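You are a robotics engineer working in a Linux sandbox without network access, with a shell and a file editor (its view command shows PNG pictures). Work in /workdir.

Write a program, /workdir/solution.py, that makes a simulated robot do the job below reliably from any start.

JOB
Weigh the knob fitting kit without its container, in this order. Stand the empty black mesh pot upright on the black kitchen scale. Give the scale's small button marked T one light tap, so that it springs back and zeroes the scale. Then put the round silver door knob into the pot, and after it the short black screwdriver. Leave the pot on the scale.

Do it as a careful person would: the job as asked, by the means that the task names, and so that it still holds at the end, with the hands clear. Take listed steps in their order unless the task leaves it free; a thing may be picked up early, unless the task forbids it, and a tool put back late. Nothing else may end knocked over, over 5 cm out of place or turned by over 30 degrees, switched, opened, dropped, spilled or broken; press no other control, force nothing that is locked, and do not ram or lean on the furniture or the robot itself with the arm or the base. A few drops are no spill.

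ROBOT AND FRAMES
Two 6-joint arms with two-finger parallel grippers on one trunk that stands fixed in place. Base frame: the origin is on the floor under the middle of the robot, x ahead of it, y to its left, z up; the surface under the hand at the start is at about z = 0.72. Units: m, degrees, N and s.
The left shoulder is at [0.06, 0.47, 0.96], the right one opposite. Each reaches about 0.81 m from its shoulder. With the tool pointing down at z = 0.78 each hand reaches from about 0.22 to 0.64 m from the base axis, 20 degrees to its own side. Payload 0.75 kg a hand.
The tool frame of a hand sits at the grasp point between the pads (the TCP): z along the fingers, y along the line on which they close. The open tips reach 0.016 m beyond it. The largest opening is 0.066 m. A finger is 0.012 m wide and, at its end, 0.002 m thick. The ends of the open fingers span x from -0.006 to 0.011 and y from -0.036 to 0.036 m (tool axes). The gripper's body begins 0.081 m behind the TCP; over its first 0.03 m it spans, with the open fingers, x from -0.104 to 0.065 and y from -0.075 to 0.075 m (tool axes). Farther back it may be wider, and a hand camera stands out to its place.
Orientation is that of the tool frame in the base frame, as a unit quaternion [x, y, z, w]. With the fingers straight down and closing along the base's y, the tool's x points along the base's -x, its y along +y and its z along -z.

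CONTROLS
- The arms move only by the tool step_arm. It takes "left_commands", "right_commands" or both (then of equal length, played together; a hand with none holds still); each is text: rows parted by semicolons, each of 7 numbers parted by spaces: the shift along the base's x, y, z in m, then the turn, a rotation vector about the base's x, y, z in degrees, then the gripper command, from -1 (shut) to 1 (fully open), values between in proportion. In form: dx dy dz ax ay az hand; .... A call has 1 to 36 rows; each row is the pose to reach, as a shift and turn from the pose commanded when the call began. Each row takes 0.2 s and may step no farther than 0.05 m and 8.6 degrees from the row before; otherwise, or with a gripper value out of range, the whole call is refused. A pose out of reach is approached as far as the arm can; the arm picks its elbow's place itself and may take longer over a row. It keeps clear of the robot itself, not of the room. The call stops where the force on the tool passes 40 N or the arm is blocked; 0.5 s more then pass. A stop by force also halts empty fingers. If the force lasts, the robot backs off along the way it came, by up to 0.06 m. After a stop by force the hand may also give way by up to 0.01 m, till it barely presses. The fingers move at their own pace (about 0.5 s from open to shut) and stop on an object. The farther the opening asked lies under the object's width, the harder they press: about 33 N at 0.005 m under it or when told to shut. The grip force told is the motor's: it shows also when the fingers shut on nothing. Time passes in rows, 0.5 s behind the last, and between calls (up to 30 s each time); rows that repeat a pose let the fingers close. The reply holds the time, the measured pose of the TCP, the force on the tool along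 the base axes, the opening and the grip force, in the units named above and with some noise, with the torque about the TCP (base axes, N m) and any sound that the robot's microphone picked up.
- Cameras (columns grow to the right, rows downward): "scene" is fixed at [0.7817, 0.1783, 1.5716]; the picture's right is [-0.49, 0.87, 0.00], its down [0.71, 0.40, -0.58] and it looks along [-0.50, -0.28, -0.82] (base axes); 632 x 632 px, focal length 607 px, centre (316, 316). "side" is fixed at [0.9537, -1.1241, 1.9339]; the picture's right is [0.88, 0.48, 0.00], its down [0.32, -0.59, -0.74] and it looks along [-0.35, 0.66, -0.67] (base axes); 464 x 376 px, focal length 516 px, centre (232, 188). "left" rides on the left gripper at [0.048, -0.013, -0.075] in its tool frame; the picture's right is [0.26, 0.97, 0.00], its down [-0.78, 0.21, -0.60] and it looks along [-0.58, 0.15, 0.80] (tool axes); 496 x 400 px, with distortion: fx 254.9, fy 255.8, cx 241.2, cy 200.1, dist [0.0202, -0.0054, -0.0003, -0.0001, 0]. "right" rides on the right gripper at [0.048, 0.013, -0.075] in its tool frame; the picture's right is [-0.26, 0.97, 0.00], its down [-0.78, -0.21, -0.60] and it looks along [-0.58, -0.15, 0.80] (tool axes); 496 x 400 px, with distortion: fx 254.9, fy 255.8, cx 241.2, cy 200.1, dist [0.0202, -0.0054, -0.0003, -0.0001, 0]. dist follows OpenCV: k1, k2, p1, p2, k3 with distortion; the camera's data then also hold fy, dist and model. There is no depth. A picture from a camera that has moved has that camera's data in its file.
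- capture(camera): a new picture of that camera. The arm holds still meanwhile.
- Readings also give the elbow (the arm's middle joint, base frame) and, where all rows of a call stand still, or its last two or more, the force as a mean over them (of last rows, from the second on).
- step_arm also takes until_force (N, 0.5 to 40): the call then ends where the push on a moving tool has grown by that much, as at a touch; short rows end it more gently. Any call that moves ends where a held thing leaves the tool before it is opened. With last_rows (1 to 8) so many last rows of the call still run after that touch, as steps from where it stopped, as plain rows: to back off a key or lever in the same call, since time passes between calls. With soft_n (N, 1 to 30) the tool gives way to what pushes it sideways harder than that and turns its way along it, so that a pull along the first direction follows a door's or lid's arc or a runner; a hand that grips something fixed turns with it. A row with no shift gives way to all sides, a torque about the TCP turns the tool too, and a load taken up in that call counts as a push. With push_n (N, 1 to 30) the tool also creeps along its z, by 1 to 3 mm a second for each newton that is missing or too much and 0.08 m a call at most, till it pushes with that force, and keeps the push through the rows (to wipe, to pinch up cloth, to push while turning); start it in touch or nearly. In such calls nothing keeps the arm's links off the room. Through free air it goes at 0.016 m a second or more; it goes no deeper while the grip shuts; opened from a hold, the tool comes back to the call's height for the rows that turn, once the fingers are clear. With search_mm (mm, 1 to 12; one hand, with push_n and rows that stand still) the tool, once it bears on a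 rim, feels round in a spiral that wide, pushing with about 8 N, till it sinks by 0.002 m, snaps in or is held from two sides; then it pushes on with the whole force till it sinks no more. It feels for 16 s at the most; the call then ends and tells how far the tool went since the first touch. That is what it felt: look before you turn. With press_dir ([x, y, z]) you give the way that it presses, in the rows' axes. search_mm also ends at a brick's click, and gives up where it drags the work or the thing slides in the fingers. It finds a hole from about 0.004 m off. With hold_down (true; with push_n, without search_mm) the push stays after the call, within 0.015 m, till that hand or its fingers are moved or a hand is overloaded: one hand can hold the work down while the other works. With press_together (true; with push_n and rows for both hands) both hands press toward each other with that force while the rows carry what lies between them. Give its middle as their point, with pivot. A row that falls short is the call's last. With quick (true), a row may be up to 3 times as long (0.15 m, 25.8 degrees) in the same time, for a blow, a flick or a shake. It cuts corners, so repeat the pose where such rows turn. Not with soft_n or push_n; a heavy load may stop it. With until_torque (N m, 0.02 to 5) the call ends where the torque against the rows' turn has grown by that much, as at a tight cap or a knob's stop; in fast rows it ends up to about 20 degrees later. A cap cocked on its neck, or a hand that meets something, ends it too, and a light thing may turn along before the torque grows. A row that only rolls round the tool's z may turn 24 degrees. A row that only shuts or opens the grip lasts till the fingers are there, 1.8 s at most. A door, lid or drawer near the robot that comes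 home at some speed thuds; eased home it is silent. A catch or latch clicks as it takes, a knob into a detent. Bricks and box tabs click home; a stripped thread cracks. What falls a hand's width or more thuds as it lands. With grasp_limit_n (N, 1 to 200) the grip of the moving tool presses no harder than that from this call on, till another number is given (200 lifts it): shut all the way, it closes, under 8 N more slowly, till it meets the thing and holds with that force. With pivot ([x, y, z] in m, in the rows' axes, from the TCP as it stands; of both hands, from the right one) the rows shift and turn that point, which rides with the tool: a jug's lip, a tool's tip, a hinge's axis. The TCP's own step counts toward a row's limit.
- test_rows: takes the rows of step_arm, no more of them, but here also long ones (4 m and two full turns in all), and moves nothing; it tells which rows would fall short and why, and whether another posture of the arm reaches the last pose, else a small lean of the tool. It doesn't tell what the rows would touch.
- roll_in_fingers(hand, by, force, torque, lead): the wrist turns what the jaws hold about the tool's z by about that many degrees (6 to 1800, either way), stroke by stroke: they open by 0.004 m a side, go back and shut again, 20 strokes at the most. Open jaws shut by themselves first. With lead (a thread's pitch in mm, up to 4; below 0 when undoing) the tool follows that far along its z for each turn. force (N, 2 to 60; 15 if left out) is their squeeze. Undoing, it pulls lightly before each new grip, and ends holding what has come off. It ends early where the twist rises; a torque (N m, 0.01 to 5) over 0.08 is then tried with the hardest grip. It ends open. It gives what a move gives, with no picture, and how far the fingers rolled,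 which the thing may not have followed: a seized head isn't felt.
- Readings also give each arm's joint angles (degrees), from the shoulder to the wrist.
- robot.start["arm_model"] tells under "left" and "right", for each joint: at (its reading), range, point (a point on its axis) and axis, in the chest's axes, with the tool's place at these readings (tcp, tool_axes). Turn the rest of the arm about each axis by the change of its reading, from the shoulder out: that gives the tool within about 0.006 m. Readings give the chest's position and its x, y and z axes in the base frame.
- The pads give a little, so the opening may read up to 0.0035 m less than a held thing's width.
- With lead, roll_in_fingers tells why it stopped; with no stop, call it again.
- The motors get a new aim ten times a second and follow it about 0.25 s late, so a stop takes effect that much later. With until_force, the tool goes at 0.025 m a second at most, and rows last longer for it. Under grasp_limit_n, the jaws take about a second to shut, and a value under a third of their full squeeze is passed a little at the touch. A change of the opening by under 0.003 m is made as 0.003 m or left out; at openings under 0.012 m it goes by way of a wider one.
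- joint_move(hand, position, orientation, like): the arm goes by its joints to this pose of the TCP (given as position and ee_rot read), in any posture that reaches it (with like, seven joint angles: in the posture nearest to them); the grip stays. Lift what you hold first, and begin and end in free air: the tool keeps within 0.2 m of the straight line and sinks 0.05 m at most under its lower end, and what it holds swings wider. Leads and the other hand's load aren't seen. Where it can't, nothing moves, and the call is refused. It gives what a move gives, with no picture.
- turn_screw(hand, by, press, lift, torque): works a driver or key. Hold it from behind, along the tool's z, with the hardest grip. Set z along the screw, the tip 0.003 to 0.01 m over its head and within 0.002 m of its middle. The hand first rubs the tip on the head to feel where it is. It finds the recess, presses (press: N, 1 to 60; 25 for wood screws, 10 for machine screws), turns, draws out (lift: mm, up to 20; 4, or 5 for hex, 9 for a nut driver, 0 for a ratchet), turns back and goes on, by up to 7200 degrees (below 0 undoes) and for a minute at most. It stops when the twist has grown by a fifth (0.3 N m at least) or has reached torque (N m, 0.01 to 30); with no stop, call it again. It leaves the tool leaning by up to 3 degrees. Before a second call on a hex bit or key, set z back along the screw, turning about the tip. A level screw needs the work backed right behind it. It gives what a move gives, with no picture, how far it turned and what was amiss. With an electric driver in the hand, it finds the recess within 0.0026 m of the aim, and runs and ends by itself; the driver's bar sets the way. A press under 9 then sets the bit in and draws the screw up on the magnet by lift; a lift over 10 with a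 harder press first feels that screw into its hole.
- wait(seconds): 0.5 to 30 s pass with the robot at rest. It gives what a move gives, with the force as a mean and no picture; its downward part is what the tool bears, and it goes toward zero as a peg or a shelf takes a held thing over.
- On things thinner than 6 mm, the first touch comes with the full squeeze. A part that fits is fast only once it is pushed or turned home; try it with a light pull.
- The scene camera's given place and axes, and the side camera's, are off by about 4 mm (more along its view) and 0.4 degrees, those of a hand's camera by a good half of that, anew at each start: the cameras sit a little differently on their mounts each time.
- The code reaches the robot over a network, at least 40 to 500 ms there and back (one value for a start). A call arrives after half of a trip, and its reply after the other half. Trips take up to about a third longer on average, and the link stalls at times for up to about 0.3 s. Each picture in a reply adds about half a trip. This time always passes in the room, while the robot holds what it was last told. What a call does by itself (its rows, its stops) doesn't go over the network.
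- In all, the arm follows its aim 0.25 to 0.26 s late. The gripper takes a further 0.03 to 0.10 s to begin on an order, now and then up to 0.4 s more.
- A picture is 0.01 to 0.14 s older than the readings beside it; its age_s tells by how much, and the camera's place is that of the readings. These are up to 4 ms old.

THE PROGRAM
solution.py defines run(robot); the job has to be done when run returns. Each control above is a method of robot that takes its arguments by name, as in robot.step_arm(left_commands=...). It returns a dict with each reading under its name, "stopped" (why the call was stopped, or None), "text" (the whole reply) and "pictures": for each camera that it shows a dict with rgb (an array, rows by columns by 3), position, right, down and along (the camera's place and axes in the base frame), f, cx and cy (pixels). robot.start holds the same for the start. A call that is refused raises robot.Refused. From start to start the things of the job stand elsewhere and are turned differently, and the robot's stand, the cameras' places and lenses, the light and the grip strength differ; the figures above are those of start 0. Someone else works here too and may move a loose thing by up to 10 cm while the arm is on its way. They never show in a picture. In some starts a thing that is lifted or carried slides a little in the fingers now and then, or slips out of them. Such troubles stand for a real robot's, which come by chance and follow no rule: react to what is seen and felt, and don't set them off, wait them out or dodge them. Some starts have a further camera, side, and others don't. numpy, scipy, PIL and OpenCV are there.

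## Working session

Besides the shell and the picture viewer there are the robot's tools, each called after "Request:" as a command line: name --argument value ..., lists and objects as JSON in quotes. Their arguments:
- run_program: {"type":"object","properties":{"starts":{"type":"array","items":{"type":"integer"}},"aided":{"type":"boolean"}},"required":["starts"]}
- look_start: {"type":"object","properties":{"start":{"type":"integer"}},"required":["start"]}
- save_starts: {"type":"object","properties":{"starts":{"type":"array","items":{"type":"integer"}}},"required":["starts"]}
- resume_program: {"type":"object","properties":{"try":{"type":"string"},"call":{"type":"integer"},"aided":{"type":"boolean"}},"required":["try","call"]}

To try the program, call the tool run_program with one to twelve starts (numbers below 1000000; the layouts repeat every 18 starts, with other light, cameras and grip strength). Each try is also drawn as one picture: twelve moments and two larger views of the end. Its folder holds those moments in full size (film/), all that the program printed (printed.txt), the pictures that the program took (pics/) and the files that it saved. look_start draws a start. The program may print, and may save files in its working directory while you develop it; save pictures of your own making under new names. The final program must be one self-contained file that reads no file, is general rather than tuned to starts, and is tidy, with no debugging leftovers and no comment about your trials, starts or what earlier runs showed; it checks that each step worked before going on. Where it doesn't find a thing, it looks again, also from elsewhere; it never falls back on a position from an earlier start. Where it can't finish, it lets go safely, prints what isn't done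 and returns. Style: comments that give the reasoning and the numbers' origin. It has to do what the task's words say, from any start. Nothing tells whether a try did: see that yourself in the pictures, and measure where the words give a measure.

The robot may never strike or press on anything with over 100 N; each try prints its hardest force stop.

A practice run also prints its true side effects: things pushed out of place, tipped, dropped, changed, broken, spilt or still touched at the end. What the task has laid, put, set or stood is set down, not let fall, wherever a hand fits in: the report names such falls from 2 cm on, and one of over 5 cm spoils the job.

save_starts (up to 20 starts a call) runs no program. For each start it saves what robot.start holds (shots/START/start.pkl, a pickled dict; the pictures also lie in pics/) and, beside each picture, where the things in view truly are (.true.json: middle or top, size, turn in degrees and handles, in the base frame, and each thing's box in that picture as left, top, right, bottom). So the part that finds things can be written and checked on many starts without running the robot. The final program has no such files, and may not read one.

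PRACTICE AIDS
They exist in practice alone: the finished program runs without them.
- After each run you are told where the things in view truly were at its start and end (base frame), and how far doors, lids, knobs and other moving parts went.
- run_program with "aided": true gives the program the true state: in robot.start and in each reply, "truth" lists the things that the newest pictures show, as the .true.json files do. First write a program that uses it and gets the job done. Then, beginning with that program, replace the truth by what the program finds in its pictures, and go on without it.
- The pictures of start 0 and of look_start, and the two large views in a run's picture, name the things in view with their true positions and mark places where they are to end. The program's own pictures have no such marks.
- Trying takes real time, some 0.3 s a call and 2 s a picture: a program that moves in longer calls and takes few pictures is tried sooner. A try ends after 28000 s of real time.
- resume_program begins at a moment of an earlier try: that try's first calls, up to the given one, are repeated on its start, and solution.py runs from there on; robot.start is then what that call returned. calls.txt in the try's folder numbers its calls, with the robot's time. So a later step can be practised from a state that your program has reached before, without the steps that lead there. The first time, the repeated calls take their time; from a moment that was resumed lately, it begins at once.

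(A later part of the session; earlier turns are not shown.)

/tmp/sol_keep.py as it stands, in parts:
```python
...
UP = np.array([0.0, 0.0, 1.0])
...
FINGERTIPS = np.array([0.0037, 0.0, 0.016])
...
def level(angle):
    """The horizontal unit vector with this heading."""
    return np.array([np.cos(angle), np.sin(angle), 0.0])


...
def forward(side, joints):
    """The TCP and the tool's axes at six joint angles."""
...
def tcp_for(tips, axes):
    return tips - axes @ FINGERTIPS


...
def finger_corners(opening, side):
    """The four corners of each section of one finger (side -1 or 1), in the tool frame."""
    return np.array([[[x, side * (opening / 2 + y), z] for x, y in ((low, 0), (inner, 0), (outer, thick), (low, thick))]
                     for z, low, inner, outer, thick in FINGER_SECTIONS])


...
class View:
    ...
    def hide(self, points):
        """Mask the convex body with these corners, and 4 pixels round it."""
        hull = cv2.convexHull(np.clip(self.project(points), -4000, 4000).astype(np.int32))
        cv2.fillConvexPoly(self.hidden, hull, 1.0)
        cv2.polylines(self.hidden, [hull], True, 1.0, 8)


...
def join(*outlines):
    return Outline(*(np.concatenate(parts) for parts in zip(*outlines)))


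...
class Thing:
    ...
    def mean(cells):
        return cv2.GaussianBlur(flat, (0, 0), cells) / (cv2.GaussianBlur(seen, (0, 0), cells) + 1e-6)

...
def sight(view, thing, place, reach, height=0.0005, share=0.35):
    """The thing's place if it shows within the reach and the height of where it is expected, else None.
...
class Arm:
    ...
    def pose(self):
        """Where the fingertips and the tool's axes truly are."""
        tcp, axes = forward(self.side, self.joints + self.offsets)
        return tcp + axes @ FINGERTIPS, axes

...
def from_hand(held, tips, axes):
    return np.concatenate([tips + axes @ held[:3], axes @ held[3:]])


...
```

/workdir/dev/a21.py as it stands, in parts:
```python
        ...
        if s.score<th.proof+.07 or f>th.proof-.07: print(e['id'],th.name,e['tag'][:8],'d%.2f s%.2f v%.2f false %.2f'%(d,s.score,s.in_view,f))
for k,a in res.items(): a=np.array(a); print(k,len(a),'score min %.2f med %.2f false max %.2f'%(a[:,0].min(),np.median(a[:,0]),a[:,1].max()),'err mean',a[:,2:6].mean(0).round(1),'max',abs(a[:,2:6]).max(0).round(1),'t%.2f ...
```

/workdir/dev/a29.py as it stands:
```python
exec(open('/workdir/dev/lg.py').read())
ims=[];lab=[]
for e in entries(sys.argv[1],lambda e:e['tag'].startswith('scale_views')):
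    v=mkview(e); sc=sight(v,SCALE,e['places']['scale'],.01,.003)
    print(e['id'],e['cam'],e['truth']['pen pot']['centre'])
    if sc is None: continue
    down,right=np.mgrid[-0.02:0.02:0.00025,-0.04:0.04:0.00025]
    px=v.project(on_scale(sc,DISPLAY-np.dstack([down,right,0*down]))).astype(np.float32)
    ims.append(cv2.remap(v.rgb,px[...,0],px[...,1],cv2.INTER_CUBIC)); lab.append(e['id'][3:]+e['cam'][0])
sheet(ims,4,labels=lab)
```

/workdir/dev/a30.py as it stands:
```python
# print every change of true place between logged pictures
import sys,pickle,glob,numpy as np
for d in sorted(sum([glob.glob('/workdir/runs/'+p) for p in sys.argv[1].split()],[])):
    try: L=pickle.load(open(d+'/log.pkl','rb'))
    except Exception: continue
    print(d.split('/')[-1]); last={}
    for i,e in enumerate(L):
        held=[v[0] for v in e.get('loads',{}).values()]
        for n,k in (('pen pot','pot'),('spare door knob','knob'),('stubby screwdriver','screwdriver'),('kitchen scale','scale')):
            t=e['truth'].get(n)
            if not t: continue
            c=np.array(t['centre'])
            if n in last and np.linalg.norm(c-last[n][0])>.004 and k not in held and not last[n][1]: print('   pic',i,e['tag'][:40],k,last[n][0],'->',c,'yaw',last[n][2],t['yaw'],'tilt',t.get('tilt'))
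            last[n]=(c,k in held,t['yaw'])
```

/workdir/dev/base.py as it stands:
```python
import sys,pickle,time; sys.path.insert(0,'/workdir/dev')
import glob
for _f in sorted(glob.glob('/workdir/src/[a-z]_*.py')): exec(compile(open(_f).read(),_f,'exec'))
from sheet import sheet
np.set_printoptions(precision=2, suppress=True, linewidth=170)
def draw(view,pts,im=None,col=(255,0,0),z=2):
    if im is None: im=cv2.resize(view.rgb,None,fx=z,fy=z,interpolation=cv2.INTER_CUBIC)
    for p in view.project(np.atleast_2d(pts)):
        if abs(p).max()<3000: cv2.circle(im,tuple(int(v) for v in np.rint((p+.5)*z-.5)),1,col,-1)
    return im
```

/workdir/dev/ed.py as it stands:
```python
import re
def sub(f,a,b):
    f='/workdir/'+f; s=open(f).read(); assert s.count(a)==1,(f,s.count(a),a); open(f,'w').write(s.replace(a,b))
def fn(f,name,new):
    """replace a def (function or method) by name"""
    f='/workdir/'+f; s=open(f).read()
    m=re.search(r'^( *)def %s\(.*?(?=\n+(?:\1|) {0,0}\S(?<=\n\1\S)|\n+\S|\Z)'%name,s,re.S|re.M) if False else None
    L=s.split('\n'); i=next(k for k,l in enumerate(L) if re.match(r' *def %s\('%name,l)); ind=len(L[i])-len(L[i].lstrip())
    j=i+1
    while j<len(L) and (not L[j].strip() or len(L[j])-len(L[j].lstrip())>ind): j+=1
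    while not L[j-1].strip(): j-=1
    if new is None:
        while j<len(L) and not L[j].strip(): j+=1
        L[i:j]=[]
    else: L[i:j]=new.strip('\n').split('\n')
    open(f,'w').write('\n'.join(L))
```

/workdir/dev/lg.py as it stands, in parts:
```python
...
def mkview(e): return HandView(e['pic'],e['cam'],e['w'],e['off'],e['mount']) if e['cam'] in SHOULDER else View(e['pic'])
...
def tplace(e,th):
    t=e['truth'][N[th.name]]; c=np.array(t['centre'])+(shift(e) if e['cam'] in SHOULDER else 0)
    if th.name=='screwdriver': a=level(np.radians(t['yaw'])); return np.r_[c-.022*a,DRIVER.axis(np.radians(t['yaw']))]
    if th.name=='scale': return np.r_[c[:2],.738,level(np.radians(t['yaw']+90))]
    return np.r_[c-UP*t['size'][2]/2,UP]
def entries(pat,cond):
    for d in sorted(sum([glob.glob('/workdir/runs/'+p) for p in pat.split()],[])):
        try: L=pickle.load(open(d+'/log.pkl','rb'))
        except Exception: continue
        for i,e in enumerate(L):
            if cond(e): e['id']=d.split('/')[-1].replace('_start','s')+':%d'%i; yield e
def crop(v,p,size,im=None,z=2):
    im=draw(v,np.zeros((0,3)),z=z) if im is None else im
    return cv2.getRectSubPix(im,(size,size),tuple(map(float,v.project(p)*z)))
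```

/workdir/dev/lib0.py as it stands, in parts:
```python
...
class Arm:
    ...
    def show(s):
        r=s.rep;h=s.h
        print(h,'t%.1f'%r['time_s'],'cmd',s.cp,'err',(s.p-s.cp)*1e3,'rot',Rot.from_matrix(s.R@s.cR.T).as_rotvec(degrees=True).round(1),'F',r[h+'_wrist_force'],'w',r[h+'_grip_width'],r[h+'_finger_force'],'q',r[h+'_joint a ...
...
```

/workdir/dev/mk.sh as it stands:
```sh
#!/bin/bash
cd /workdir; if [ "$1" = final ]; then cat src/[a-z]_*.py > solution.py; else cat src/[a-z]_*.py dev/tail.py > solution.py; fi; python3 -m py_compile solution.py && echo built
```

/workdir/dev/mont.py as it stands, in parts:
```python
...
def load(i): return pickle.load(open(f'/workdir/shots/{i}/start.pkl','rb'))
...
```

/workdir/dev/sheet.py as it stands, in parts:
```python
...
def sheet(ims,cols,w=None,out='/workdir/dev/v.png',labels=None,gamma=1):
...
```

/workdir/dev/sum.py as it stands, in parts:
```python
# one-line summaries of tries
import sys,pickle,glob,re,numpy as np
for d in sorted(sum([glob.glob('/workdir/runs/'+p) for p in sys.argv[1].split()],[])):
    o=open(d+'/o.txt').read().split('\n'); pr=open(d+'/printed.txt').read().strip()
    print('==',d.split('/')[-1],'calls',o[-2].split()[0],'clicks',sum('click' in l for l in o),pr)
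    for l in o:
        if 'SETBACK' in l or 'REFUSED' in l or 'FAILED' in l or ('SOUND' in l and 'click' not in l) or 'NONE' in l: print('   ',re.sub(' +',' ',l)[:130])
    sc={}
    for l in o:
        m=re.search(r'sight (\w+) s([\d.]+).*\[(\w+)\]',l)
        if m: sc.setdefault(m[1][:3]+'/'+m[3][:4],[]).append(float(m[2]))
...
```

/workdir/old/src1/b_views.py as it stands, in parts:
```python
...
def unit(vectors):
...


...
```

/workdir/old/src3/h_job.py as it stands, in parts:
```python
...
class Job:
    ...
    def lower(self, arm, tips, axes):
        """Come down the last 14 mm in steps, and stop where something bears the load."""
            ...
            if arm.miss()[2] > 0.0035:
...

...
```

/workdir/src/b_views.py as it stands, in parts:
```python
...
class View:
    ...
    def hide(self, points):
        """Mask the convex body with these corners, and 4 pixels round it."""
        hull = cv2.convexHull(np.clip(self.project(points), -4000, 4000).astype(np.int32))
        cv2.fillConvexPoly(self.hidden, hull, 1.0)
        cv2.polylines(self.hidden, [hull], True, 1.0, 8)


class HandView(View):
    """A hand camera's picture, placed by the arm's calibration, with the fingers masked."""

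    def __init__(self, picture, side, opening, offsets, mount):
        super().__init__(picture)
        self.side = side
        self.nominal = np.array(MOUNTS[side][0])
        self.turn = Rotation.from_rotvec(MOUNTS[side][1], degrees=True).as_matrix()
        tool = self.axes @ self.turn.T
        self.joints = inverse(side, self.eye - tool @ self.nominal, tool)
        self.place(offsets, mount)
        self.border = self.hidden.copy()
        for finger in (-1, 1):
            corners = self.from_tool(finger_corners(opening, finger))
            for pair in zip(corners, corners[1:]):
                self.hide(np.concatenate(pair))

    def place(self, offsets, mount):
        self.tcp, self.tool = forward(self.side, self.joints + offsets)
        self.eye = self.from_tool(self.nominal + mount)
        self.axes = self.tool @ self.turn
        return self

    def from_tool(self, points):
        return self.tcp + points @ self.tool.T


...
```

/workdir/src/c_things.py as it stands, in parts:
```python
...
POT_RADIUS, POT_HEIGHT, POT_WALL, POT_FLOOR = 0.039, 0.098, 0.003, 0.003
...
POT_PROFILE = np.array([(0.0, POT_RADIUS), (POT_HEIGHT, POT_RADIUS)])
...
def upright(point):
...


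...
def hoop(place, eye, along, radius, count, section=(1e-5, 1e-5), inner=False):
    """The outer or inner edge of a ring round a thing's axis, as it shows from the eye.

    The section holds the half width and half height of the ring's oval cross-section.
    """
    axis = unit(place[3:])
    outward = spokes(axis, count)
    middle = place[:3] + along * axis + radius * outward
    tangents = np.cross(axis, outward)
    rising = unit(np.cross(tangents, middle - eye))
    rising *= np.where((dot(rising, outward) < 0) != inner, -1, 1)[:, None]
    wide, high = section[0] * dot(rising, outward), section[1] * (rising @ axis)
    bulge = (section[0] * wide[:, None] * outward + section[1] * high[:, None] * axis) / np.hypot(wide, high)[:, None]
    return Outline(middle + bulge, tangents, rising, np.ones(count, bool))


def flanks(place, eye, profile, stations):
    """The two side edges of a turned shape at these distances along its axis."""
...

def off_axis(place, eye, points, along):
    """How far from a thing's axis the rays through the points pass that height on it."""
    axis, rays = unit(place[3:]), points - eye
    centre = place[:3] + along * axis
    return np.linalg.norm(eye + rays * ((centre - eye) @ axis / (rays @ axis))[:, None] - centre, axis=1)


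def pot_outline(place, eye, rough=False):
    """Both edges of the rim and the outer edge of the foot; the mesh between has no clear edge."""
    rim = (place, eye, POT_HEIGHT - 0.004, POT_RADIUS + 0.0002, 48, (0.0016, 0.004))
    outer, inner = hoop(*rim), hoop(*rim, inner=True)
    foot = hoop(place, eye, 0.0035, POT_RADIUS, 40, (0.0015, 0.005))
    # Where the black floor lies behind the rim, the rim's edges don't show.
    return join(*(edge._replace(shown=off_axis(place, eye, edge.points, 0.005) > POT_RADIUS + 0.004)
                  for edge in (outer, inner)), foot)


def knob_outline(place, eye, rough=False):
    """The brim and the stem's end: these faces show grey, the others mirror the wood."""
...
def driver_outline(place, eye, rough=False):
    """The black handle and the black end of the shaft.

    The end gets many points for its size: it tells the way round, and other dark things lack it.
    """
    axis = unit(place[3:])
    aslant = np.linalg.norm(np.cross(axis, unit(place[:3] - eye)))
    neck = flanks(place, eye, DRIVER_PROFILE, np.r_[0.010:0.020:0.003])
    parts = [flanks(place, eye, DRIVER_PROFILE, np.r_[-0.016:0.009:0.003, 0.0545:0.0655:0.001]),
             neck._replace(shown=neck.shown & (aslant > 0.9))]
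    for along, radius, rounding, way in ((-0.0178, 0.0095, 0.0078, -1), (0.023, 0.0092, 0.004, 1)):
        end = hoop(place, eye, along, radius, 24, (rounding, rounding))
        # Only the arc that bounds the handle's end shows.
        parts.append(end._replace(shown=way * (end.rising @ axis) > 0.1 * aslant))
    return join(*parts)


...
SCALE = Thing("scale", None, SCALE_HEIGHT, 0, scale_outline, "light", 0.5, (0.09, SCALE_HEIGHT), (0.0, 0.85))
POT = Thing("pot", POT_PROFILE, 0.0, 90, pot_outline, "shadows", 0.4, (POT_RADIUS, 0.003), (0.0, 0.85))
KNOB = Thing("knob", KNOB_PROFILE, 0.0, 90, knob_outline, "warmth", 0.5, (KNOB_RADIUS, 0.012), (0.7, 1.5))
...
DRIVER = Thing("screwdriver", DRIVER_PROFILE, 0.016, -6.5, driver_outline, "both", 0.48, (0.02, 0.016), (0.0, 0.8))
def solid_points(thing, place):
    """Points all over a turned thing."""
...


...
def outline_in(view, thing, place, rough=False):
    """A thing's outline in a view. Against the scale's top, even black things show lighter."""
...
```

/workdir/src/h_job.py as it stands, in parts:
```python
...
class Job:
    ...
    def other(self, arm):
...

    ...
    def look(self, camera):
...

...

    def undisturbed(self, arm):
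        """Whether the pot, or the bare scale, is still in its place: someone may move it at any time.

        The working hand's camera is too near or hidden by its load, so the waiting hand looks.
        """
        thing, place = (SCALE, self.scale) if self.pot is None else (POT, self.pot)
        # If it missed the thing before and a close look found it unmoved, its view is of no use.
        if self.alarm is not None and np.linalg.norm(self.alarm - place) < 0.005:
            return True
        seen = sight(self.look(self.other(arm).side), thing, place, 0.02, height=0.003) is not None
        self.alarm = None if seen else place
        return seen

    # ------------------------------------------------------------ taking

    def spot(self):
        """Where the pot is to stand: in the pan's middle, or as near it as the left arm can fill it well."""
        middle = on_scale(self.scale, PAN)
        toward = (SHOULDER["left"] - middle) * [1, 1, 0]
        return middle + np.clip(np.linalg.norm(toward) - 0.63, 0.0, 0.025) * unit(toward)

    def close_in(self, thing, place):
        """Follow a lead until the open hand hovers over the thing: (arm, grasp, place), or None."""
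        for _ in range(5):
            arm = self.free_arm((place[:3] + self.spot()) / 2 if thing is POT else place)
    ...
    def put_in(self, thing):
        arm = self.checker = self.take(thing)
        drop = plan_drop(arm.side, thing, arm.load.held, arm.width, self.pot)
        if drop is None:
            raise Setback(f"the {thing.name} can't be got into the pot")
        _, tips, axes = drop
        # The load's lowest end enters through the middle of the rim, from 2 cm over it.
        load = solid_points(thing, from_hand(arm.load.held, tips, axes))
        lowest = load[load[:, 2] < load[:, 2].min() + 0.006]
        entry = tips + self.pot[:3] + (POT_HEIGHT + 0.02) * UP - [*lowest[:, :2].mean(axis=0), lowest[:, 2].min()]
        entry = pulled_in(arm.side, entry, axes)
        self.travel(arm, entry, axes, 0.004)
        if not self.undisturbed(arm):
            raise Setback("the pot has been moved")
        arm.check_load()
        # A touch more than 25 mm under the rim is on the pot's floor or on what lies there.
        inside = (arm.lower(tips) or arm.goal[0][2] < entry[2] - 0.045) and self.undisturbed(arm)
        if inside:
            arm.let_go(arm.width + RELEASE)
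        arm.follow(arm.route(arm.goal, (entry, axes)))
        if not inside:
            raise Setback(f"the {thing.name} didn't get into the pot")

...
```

```bash
cd /workdir; python3 dev/sum.py '017_*'; python3 dev/a30.py '017_*'
```

```text
== 017_start16 calls 152 clicks 1 
     89 150.4 sight NONE pot s0.34 v1.00 [ -4.8 -12.4 2.7] a0 tilt0 [undisturbed] 
     90 152.3 SETBACK the knob didn't get into the pot
    133 230.4 sight NONE pot s0.24 v1.00 [ 1.6 18.3 -1.9] a0 tilt0 [undisturbed] 
    134 232.7 SETBACK the screwdriver didn't get into the pot
    min pot/clos 0.78 sca/undi 0.96 sca/insp 0.93 pot/insp 0.57 pot/undi 0.52 kno/clos 0.86 scr/clos 0.69
== 017_start18 calls 152 clicks 1 
     89 169.8 sight NONE pot s0.35 v1.00 [ 2.1 -0.2 -0.8] a0 tilt0 [undisturbed] 
     90 172.0 SETBACK the knob didn't get into the pot
    133 259.7 sight NONE pot s0.30 v1.00 [ 2.3 0.6 -0.9] a0 tilt0 [undisturbed] 
    134 262.4 SETBACK the screwdriver didn't get into the pot
    min pot/clos 0.84 sca/undi 0.87 sca/insp 0.93 pot/insp 0.60 pot/undi 0.59 kno/clos 0.85 scr/clos 0.75
== 017_start19 calls 156 clicks 1 
     91 181.1 sight NONE pot s0.12 v1.00 [ -3.2 -11. -3.2] a0 tilt0 [undisturbed] 
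     92 183.6 SETBACK the knob didn't get into the pot
    137 281.8 sight NONE pot s0.22 v1.00 [-1.8 -9.3 -3.8] a0 tilt0 [undisturbed] 
    138 284.3 SETBACK the screwdriver didn't get into the pot
    min pot/clos 0.70 sca/undi 0.89 sca/insp 0.93 pot/insp 0.55 pot/undi 0.50 kno/clos 0.97 scr/clos 0.77
== 017_start20 calls 141 clicks 1 
     93 180.8 sight NONE pot s0.27 v1.00 [ 1.2 2.4 -1.9] a0 tilt0 [undisturbed] 
     94 183.2 SETBACK the knob didn't get into the pot
    min pot/clos 0.87 sca/undi 0.88 sca/insp 0.93 pot/insp 0.67 pot/undi 0.41 kno/clos 0.85 scr/clos 0.83
== 017_start21 calls 144 clicks 1 
     92 196.7 sight NONE pot s0.30 v1.00 [ 1.3 -10.7 -0.4] a0 tilt0 [undisturbed] 
     93 199.6 SETBACK the knob didn't get into the pot
    min pot/clos 0.69 sca/undi 0.88 sca/insp 0.89 pot/insp 0.56 pot/undi 0.42 kno/clos 0.84 scr/clos 0.79
== 017_start22 calls 157 clicks 1 
     91 157.2 sight NONE pot s0.22 v1.00 [-2.7 -9.7 3.3] a0 tilt0 [undisturbed] 
     92 159.1 SETBACK the knob didn't get into the pot
    137 235.4 sight NONE pot s0.24 v1.00 [-2.6 -9.1 2.7] a0 tilt0 [undisturbed] 
    138 237.4 SETBACK the screwdriver didn't get into the pot
    min pot/clos 0.53 sca/undi 0.88 sca/insp 0.92 pot/insp 0.64 pot/undi 0.40 kno/clos 0.85 scr/clos 0.69
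017_start16
017_start18
017_start19
017_start20
017_start21
   pic 23 inspect<weigh<weight_added pot [ 0.469 -0.004  0.787] -> [ 0.465 -0.005  0.787] yaw -147.0 -147.0 tilt 0
017_start22
```

```bash
cd /workdir && cat > dev/a31.py <<'E'
exec(open('/workdir/dev/lg.py').read())
ims=[];lab=[]
for e in entries(sys.argv[1],lambda e:e['tag'].startswith('undisturbed<put_in') and min(l[2][0][2] for l in e['loads'].values())<.85):
    v=mkview(e); v.scale=e['places']['scale']; p=e['places']['pot']; o=outline_in(v,POT,p)
    im=draw(v,o.points[o.shown],z=3); ims.append(crop(v,p[:3]+.07*UP,420,im,3)); lab.append(e['id'])
sheet(ims[:12],4,320,labels=lab,gamma=.7)
E
OMP_NUM_THREADS=1 python3 dev/a31.py '017_*'
```

```text
(no output)
```

View /workdir/dev/v.png

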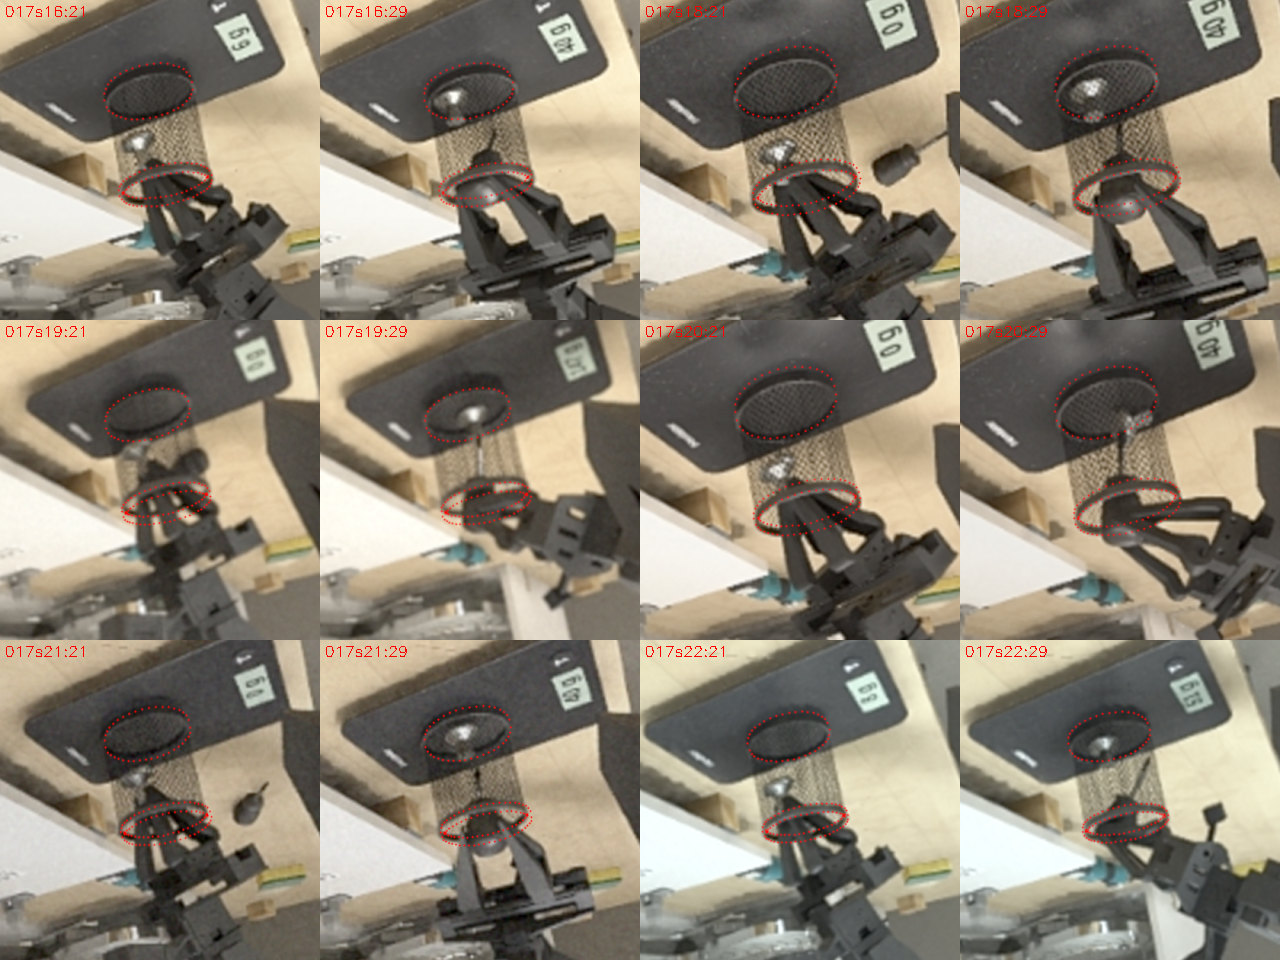

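```bash
cd /workdir && cat > dev/a32.py <<'E'
exec(open('/workdir/dev/lg.py').read())
def po2(place,eye,rough=False):
    return join(pot_outline(place,eye),flanks(place,eye,POT_PROFILE+[0,.0005],np.r_[.012:.087:.003]))
def po3(place,eye,rough=False):
    return join(pot_outline(place,eye),flanks(place,eye,POT_PROFILE+[0,.0005],np.r_[.045:.087:.0015]))
V=[POT,dataclasses.replace(POT,outline=po2),dataclasses.replace(POT,outline=po3)]
def score(v,th,p,reach):
    R=[]; r0=refine
    def rf(*a,**k): R.append(r0(*a,**k)); return R[-1]
    globals()['refine']=rf; sight(v,th,p,reach,.003); globals()['refine']=r0
    return max(R,key=lambda s:s.score)
for k,e in enumerate(entries(sys.argv[1],lambda e:e['tag'].startswith('undisturbed<') and e['places']['pot'] is not None)):
    if k%2!=int(sys.argv[2]): continue
    v=mkview(e); v.scale=e['places']['scale']; p=e['places']['pot']; o=''
    for mask in(0,1):
        if mask:
            for n,held,(tips,ax) in e['loads'].values():
                for f in(-1,1):
                    c=tips+(finger_corners(.014 if n=='knob' else .034,f)-FINGERTIPS)@ax.T
                    for pair in zip(c,c[1:]): v.hide(np.concatenate(pair))
                v.hide(solid_points(KNOB if n=='knob' else DRIVER,from_hand(held,tips,ax)))
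        for th in V:
            o+=' | %.2f/%.2f'%(score(v,th,p,.02).score,max(score(v,th,p+np.r_[.05*level(a),0,0,0],.015).score for a in(0,1.57,3.14,4.71)))
    print(e['id'],e['tag'][12:18],[(l[0][:4],round(l[2][0][2],2)) for l in e['loads'].values()],o)
E
export OMP_NUM_THREADS=1; (python3 dev/a32.py '017_*' 0 > /tmp/a.txt & python3 dev/a32.py '017_*' 1 > /tmp/b.txt; wait); cat /tmp/a.txt /tmp/b.txt | sed 's/np.float64//' | sort -k3,4
```

```text
017s19:21 put_in [('knob', (0.8))]  | 0.12/0.20 | 0.23/0.26 | 0.36/0.38 | 0.17/0.14 | 0.36/0.32 | 0.60/0.57
017s21:21 put_in [('knob', (0.8))]  | 0.30/0.31 | 0.29/0.28 | 0.44/0.44 | 0.23/0.24 | 0.35/0.35 | 0.60/0.60
017s16:21 put_in [('knob', (0.81))]  | 0.34/0.14 | 0.34/0.34 | 0.47/0.46 | 0.23/0.20 | 0.34/0.38 | 0.50/0.51
017s18:21 put_in [('knob', (0.81))]  | 0.35/0.19 | 0.42/0.40 | 0.55/0.55 | 0.36/0.22 | 0.43/0.46 | 0.62/0.69
017s20:21 put_in [('knob', (0.81))]  | 0.27/0.15 | 0.34/0.35 | 0.48/0.48 | 0.26/0.30 | 0.43/0.44 | 0.67/0.67
017s22:21 put_in [('knob', (0.81))]  | 0.22/0.25 | 0.32/0.35 | 0.44/0.44 | 0.25/0.27 | 0.46/0.43 | 0.60/0.57
017s16:20 put_in [('knob', (0.87))]  | 0.52/0.55 | 0.52/0.51 | 0.64/0.64 | 0.47/0.32 | 0.51/0.50 | 0.64/0.64
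017s18:20 put_in [('knob', (0.87))]  | 0.63/0.21 | 0.60/0.22 | 0.73/0.74 | 0.59/0.21 | 0.57/0.18 | 0.71/0.72
017s19:20 put_in [('knob', (0.87))]  | 0.50/0.51 | 0.46/0.47 | 0.61/0.61 | 0.49/0.50 | 0.46/0.46 | 0.61/0.60
017s20:20 put_in [('knob', (0.87))]  | 0.59/0.67 | 0.55/0.56 | 0.68/0.69 | 0.52/0.15 | 0.51/0.18 | 0.65/0.67
017s21:20 put_in [('knob', (0.87))]  | 0.52/0.55 | 0.50/0.49 | 0.64/0.64 | 0.50/0.49 | 0.48/0.48 | 0.64/0.63
017s22:20 put_in [('knob', (0.87))]  | 0.40/0.45 | 0.47/0.48 | 0.59/0.59 | 0.39/0.45 | 0.46/0.45 | 0.57/0.57
017s16:29 put_in [('scre', (0.83))]  | 0.24/0.25 | 0.33/0.32 | 0.41/0.42 | 0.15/0.31 | 0.48/0.45 | 0.57/0.57
017s18:29 put_in [('scre', (0.83))]  | 0.30/0.24 | 0.36/0.42 | 0.50/0.51 | 0.30/0.29 | 0.41/0.45 | 0.62/0.67
017s22:29 put_in [('scre', (0.83))]  | 0.24/0.26 | 0.38/0.36 | 0.45/0.46 | 0.18/0.16 | 0.34/0.35 | 0.61/0.60
017s19:29 put_in [('scre', (0.84))]  | 0.22/0.24 | 0.25/0.25 | 0.41/0.40 | 0.19/0.30 | 0.30/0.27 | 0.53/0.48
017s20:29 put_in [('scre', (0.84))]  | 0.41/0.25 | 0.44/0.26 | 0.57/0.24 | 0.52/0.13 | 0.45/0.57 | 0.65/0.69
017s21:29 put_in [('scre', (0.84))]  | 0.42/0.43 | 0.39/0.39 | 0.54/0.54 | 0.27/0.27 | 0.38/0.41 | 0.61/0.65
017s16:28 put_in [('scre', (0.91))]  | 0.63/0.69 | 0.57/0.57 | 0.67/0.69 | 0.64/0.68 | 0.56/0.57 | 0.67/0.68
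017s22:28 put_in [('scre', (0.91))]  | 0.51/0.63 | 0.55/0.57 | 0.66/0.67 | 0.50/0.62 | 0.54/0.56 | 0.65/0.66
017s18:28 put_in [('scre', (0.92))]  | 0.65/0.73 | 0.61/0.61 | 0.73/0.74 | 0.63/0.67 | 0.60/0.60 | 0.73/0.74
017s20:28 put_in [('scre', (0.92))]  | 0.68/0.21 | 0.61/0.25 | 0.73/0.75 | 0.68/0.18 | 0.60/0.30 | 0.74/0.74
017s21:28 put_in [('scre', (0.92))]  | 0.55/0.54 | 0.52/0.48 | 0.66/0.64 | 0.55/0.55 | 0.52/0.49 | 0.66/0.64
017s19:28 put_in [('scre', (0.93))]  | 0.53/0.54 | 0.50/0.49 | 0.66/0.66 | 0.53/0.54 | 0.50/0.49 | 0.66/0.66
017s16:14 tap []  | 0.60/0.54 | 0.43/0.21 | 0.55/0.59 | 0.60/0.54 | 0.43/0.21 | 0.55/0.59
017s18:14 tap []  | 0.59/0.60 | 0.54/0.54 | 0.67/0.68 | 0.59/0.60 | 0.54/0.54 | 0.67/0.68
017s19:14 tap []  | 0.65/0.58 | 0.52/0.27 | 0.62/0.27 | 0.65/0.58 | 0.52/0.27 | 0.62/0.27
017s20:14 tap []  | 0.55/0.64 | 0.53/0.54 | 0.68/0.69 | 0.55/0.64 | 0.53/0.54 | 0.68/0.69
017s21:14 tap []  | 0.59/0.58 | 0.48/0.47 | 0.62/0.60 | 0.59/0.58 | 0.48/0.47 | 0.62/0.60
017s22:14 tap []  | 0.63/0.49 | 0.49/0.22 | 0.60/0.22 | 0.63/0.49 | 0.49/0.22 | 0.60/0.22
```

```bash
cd /workdir && cat > dev/a33.py <<'E'
exec(open('/workdir/dev/lg.py').read())
def po3(place,eye,rough=False):
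    return join(pot_outline(place,eye),flanks(place,eye,POT_PROFILE+[0,.0005],np.r_[.045:.087:.0015]))
def po4(place,eye,rough=False):
    return join(pot_outline(place,eye),flanks(place,eye,POT_PROFILE,np.r_[.045:.087:.002]))
V=[POT,dataclasses.replace(POT,outline=po3),dataclasses.replace(POT,outline=po4)]
def score(v,th,p,reach,h):
    R=[]; r0=refine
    def rf(*a,**k): R.append(r0(*a,**k)); return R[-1]
    globals()['refine']=rf; sight(v,th,p,reach,h); globals()['refine']=r0
    return max(R,key=lambda s:s.score)
D={}
for k,e in enumerate(entries(sys.argv[1],lambda e:e['tag'].startswith(('close_in<take<stand','inspect','leads<take<stand')))):
    v=mkview(e); v.scale=e['places']['scale']; p=tplace(e,POT); kind='insp' if e['tag'][0]=='i' else 'fix' if e['tag'][0]=='l' else 'far' if v.eye[2]>.99 else 'near'
    if kind=='insp' and k%2: continue
    r=[score(v,th,p+[.003,.003,0,0,0,0],.012,.003 if kind=='near' else .0005) for th in V]
    if r[0].score>.3: D.setdefault(kind,[]).append([[s.score,1e3*np.linalg.norm((s.place-p)[:2]),s.in_view] for s in r])
for k,a in D.items():
    a=np.array(a); print(k,len(a),'min',a[...,0].min(0),'med',np.median(a[...,0],0),'err mean',a[...,1].mean(0),'max',a[...,1].max(0),'view',a[...,2].min(0))
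E
export OMP_NUM_THREADS=1; python3 dev/a33.py '017_* 013_*'
```

```text
fix 26 min [0.4  0.52 0.48] med [0.93 0.94 0.94] err mean [4.81 4.8  4.81] max [13.21 13.03 12.61] view [0.23 0.27 0.27]
far 15 min [0.7  0.47 0.53] med [0.96 0.56 0.63] err mean [2.27 2.17 2.23] max [3.95 3.79 3.69] view [0.43 0.45 0.45]
near 13 min [0.53 0.38 0.35] med [0.79 0.48 0.53] err mean [2.13 3.05 2.96] max [3.79 8.06 9.34] view [0.34 0.35 0.34]
insp 17 min [0.53 0.33 0.35] med [0.61 0.45 0.47] err mean [1.13 1.04 1.09] max [2.46 2.04 2.65] view [1. 1. 1.]
```

```bash
cd /workdir && python3 - <<'E'
import sys; sys.path.insert(0,'/workdir/dev')
from ed import *
fn('src/c_things.py','pot_outline','''
def pot_outline(place, eye, rough=False):
    """Both edges of the rim, the outer edge of the foot and, if seen from the side, the mesh wall's edges."""
    rim = (place, eye, POT_HEIGHT - 0.004, POT_RADIUS + 0.0002, 48, (0.0016, 0.004))
    # Where the black floor lies behind the rim, the rim's edges don't show.
    edges = [edge._replace(shown=off_axis(place, eye, edge.points, 0.005) > POT_RADIUS + 0.004)
             for edge in (hoop(*rim), hoop(*rim, inner=True))]
    wall = flanks(place, eye, POT_PROFILE, np.r_[0.045:0.087:0.0015])
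    return join(*edges, hoop(place, eye, 0.0035, POT_RADIUS, 40, (0.0015, 0.005)),
                wall._replace(shown=wall.shown & (aslant(place, eye) > 0.72)))
''')
sub('src/c_things.py','def off_axis(place, eye, points, along):','''def aslant(place, eye):
    """The sine of the angle between a thing's axis and the line of sight."""
    return np.linalg.norm(np.cross(unit(place[3:]), unit(place[:3] - eye)))


def off_axis(place, eye, points, along):''')
sub('src/c_things.py','''    axis = unit(place[3:])
    aslant = np.linalg.norm(np.cross(axis, unit(place[:3] - eye)))
''','''    axis, sine = unit(place[3:]), aslant(place, eye)
''')
sub('src/c_things.py','(aslant > 0.9)','(sine > 0.9)'); sub('src/c_things.py','0.1 * aslant','0.1 * sine')
sub('src/b_views.py','''        cv2.polylines(self.hidden, [hull], True, 1.0, 8)
''','''        cv2.polylines(self.hidden, [hull], True, 1.0, 8)

    def hide_fingers(self, tcp, axes, opening):
        for finger in (-1, 1):
            corners = tcp + finger_corners(opening, finger) @ axes.T
            for pair in zip(corners, corners[1:]):
                self.hide(np.concatenate(pair))
''')
sub('src/b_views.py','''        for finger in (-1, 1):
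            corners = self.from_tool(finger_corners(opening, finger))
            for pair in zip(corners, corners[1:]):
                self.hide(np.concatenate(pair))

    def place(self, offsets, mount):
        self.tcp, self.tool = forward(self.side, self.joints + offsets)
        self.eye = self.from_tool(self.nominal + mount)
        self.axes = self.tool @ self.turn
        return self

    def from_tool(self, points):
        return self.tcp + points @ self.tool.T
''','''        self.hide_fingers(*forward(side, self.joints + offsets), opening)

    def place(self, offsets, mount):
        tcp, tool = forward(self.side, self.joints + offsets)
        self.eye, self.axes = tcp + tool @ (self.nominal + mount), tool @ self.turn
        return self
''')
fn('src/h_job.py','undisturbed','''
    def undisturbed(self, arm):
        """Whether the scale, and the pot if it is on it, are still in place: someone may move them at any time.

        The working hand's camera is too near or hidden by its load, so the waiting hand looks.
        """
        place = self.scale if self.pot is None else self.pot
        # If it raised an alarm before and a close look found nothing moved, its view is of no use.
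        if self.alarm is not None and np.linalg.norm(self.alarm - place) < 0.005:
            return True
        view, (tips, axes) = self.look(self.other(arm).side), arm.pose()
        view.hide_fingers(tcp_for(tips, axes), axes, arm.width)
        if arm.load:
            view.hide(solid_points(arm.load.thing, from_hand(arm.load.held, tips, axes)))
        # From this far the camera errs by up to 2 cm, but alike for the scale and the pot.
        view.scale = sight(view, SCALE, self.scale, 0.02)
        seen = view.scale is not None and np.linalg.norm(view.scale[:3] - self.scale[:3]) < 0.025
        if seen and self.pot is not None:
            expected = upright(self.pot[:3] + view.scale[:3] - self.scale[:3])
            pot = sight(view, POT, expected, 0.006)
            seen = pot is not None and np.linalg.norm(pot - expected) < 0.015
        self.alarm = None if seen else place
        return seen
''')
E
grep -n "from_tool\|\.tool\b\|\.tcp\b" src/*.py
cat > dev/a32.py <<'E'
exec(open('/workdir/dev/lg.py').read())
def score(v,th,p,reach):
    R=[]; r0=refine
    def rf(*a,**k): R.append(r0(*a,**k)); return R[-1]
    globals()['refine']=rf; sight(v,th,p,reach); globals()['refine']=r0
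    return max(R,key=lambda s:s.score)
for k,e in enumerate(entries(sys.argv[1],lambda e:e['tag'].startswith('undisturbed<'))):
    if k%2!=int(sys.argv[2]): continue
    v=mkview(e); v.scale=e['places']['scale']; p=e['places']['pot']
    for n,held,(tips,ax) in e['loads'].values():
        v.hide_fingers(tcp_for(tips,ax),ax,{'knob':.014,'pot':.003}.get(n,.034)); v.hide(solid_points({'knob':KNOB,'pot':POT}.get(n,DRIVER),from_hand(held,tips,ax)))
    s=score(v,SCALE,e['places']['scale'],.02); d=s.place[:3]-e['places']['scale'][:3]; v.scale=s.place; o='scale %.2f v%.2f d%.0f'%(s.score,s.in_view,1e3*np.linalg.norm(d))
    if p is not None:
        p=upright(p[:3]+d); s=score(v,POT,p,.006); o+=' pot %.2f v%.2f d%.0f |'%(s.score,s.in_view,1e3*np.linalg.norm(s.place-p))
        for a in(0,1.57,3.14,4.71):
            q=p+np.r_[.03*level(a),0,0,0]; s=score(v,POT,q,.006); o+=' %.2f,%.0f'%(s.score,1e3*np.linalg.norm(s.place-q))
    print(e['id'],e['tag'][12:18],[(l[0][:4],float(round(l[2][0][2],2))) for l in e['loads'].values()],o)
E
export OMP_NUM_THREADS=1; (python3 dev/a32.py '017_*' 0 > /tmp/a.txt & python3 dev/a32.py '017_*' 1 > /tmp/b.txt; wait); cat /tmp/a.txt /tmp/b.txt | sort -k3,4
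```

```text
017s19:21 put_in [('knob', 0.8)] scale 0.99 v0.90 d15 pot 0.57 v0.43 d18 | 0.01,4 0.57,13 -0.03,7 0.51,21
017s21:21 put_in [('knob', 0.8)] scale 1.00 v0.86 d11 pot 0.59 v0.51 d14 | -0.02,4 0.60,15 -0.01,17 0.54,20
017s16:21 put_in [('knob', 0.81)] scale 1.00 v0.98 d3 pot 0.55 v0.54 d8 | 0.02,10 0.51,15 -0.02,17 0.55,22
017s18:21 put_in [('knob', 0.81)] scale 1.00 v0.96 d3 pot 0.56 v0.62 d1 | -0.02,6 0.64,20 0.02,8 0.58,27
017s20:21 put_in [('knob', 0.81)] scale 1.00 v0.94 d2 pot 0.56 v0.64 d7 | 0.02,23 0.64,19 -0.06,13 0.57,23
017s22:21 put_in [('knob', 0.81)] scale 1.00 v0.95 d1 pot 0.55 v0.36 d12 | -0.05,8 0.55,18 0.01,18 0.51,16
017s16:20 put_in [('knob', 0.87)] scale 1.00 v1.00 d3 pot 0.63 v0.94 d2 | 0.06,9 0.64,27 0.16,12 0.63,31
017s18:20 put_in [('knob', 0.87)] scale 1.00 v1.00 d3 pot 0.69 v0.92 d1 | 0.04,12 0.70,29 0.03,9 0.69,30
017s19:20 put_in [('knob', 0.87)] scale 0.99 v0.95 d15 pot 0.64 v0.98 d6 | 0.07,10 0.64,33 0.64,24 0.64,28
017s20:20 put_in [('knob', 0.87)] scale 1.00 v1.00 d2 pot 0.63 v0.92 d2 | 0.10,21 0.64,31 0.04,5 0.63,29
017s21:20 put_in [('knob', 0.87)] scale 1.00 v0.93 d9 pot 0.62 v0.96 d3 | 0.11,17 0.62,29 0.15,10 0.62,30
017s22:20 put_in [('knob', 0.87)] scale 1.00 v1.00 d1 pot 0.56 v0.93 d3 | 0.11,8 0.56,31 0.09,10 0.56,28
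017s16:12 stand_ [('pot', 0.84)] scale 1.00 v0.85 d4
017s18:12 stand_ [('pot', 0.84)] scale 1.00 v0.83 d6
017s19:12 stand_ [('pot', 0.84)] scale 1.00 v0.87 d1
017s20:12 stand_ [('pot', 0.84)] scale 1.00 v0.86 d1
017s21:12 stand_ [('pot', 0.84)] scale 1.00 v0.87 d8
017s22:12 stand_ [('pot', 0.84)] scale 1.00 v0.84 d3
017s16:29 put_in [('scre', 0.83)] scale 1.00 v1.00 d1 pot 0.54 v0.53 d9 | -0.06,3 0.57,16 0.04,15 0.54,22
017s18:29 put_in [('scre', 0.83)] scale 1.00 v0.97 d3 pot 0.58 v0.66 d1 | 0.03,9 0.60,29 0.04,10 0.56,30
017s22:29 put_in [('scre', 0.83)] scale 1.00 v0.96 d3 pot 0.59 v0.51 d13 | -0.02,5 0.50,18 0.06,11 0.60,18
017s19:29 put_in [('scre', 0.84)] scale 0.99 v0.92 d15 pot 0.53 v0.53 d16 | 0.04,6 0.53,13 0.08,16 0.52,29
017s20:29 put_in [('scre', 0.84)] scale 1.00 v0.97 d2 pot 0.65 v0.62 d4 | -0.04,4 0.64,26 0.05,6 0.66,32
017s21:29 put_in [('scre', 0.84)] scale 1.00 v0.90 d10 pot 0.51 v0.69 d3 | 0.15,10 0.60,18 0.04,13 0.51,30
017s16:28 put_in [('scre', 0.91)] scale 1.00 v1.00 d2 pot 0.66 v0.98 d1 | 0.28,18 0.68,28 0.09,8 0.66,30
017s22:28 put_in [('scre', 0.91)] scale 1.00 v1.00 d1 pot 0.65 v0.98 d2 | 0.15,5 0.65,31 0.21,17 0.65,28
017s18:28 put_in [('scre', 0.92)] scale 1.00 v1.00 d2 pot 0.70 v0.96 d1 | 0.02,8 0.70,29 0.11,3 0.70,31
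017s20:28 put_in [('scre', 0.92)] scale 0.99 v1.00 d2 pot 0.72 v0.97 d3 | 0.07,17 0.73,27 0.09,6 0.73,30
017s21:28 put_in [('scre', 0.92)] scale 1.00 v0.93 d10 pot 0.64 v0.98 d3 | 0.13,3 0.64,29 0.17,13 0.64,29
017s19:28 put_in [('scre', 0.93)] scale 1.00 v0.96 d15 pot 0.65 v0.99 d3 | 0.13,9 0.66,31 0.66,26 0.65,28
017s16:14 tap [] scale 0.98 v1.00 d3 pot 0.57 v1.00 d4 | 0.57,28 0.57,31 0.14,12 0.57,27
017s18:14 tap [] scale 0.99 v0.97 d6 pot 0.68 v1.00 d1 | 0.15,10 0.68,28 0.23,9 0.68,29
017s19:14 tap [] scale 0.99 v1.00 d1 pot 0.61 v1.00 d1 | 0.19,10 0.62,30 0.18,11 0.61,27
017s20:14 tap [] scale 0.98 v1.00 d1 pot 0.67 v1.00 d1 | 0.17,13 0.67,27 0.19,4 0.65,29
017s21:14 tap [] scale 0.98 v1.00 d6 pot 0.60 v1.00 d2 | 0.19,17 0.60,29 0.27,13 0.60,29
017s22:14 tap [] scale 0.99 v1.00 d2 pot 0.59 v1.00 d1 | 0.48,24 0.60,28 0.30,23 0.58,31
```

```bash
cd /workdir && python3 - <<'E'
import sys; sys.path.insert(0,'/workdir/dev')
from ed import *
H='src/h_job.py'
sub(H,'def undisturbed(self, arm):','def undisturbed(self, arm, within=0.012):')
sub(H,'''            pot = sight(view, POT, expected, 0.006)
            seen = pot is not None and np.linalg.norm(pot - expected) < 0.015''','''            pot = sight(view, POT, expected, 0.006, share=0.25)
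            seen = pot is not None and np.linalg.norm(pot - expected) < within''')
sub(H,'''        # A touch more than 25 mm under the rim is on the pot's floor or on what lies there.
        inside = (arm.lower(tips) or arm.goal[0][2] < entry[2] - 0.045) and self.undisturbed(arm)''','''        # A touch more than 25 mm under the rim is on the pot's floor or on what lies there.
        # The fingers then hide the rim, so the pot's place shows less exactly.
        inside = (arm.lower(tips) or arm.goal[0][2] < entry[2] - 0.045) and self.undisturbed(arm, 0.03)''')
E
dev/mk.sh
```

```text
built
```

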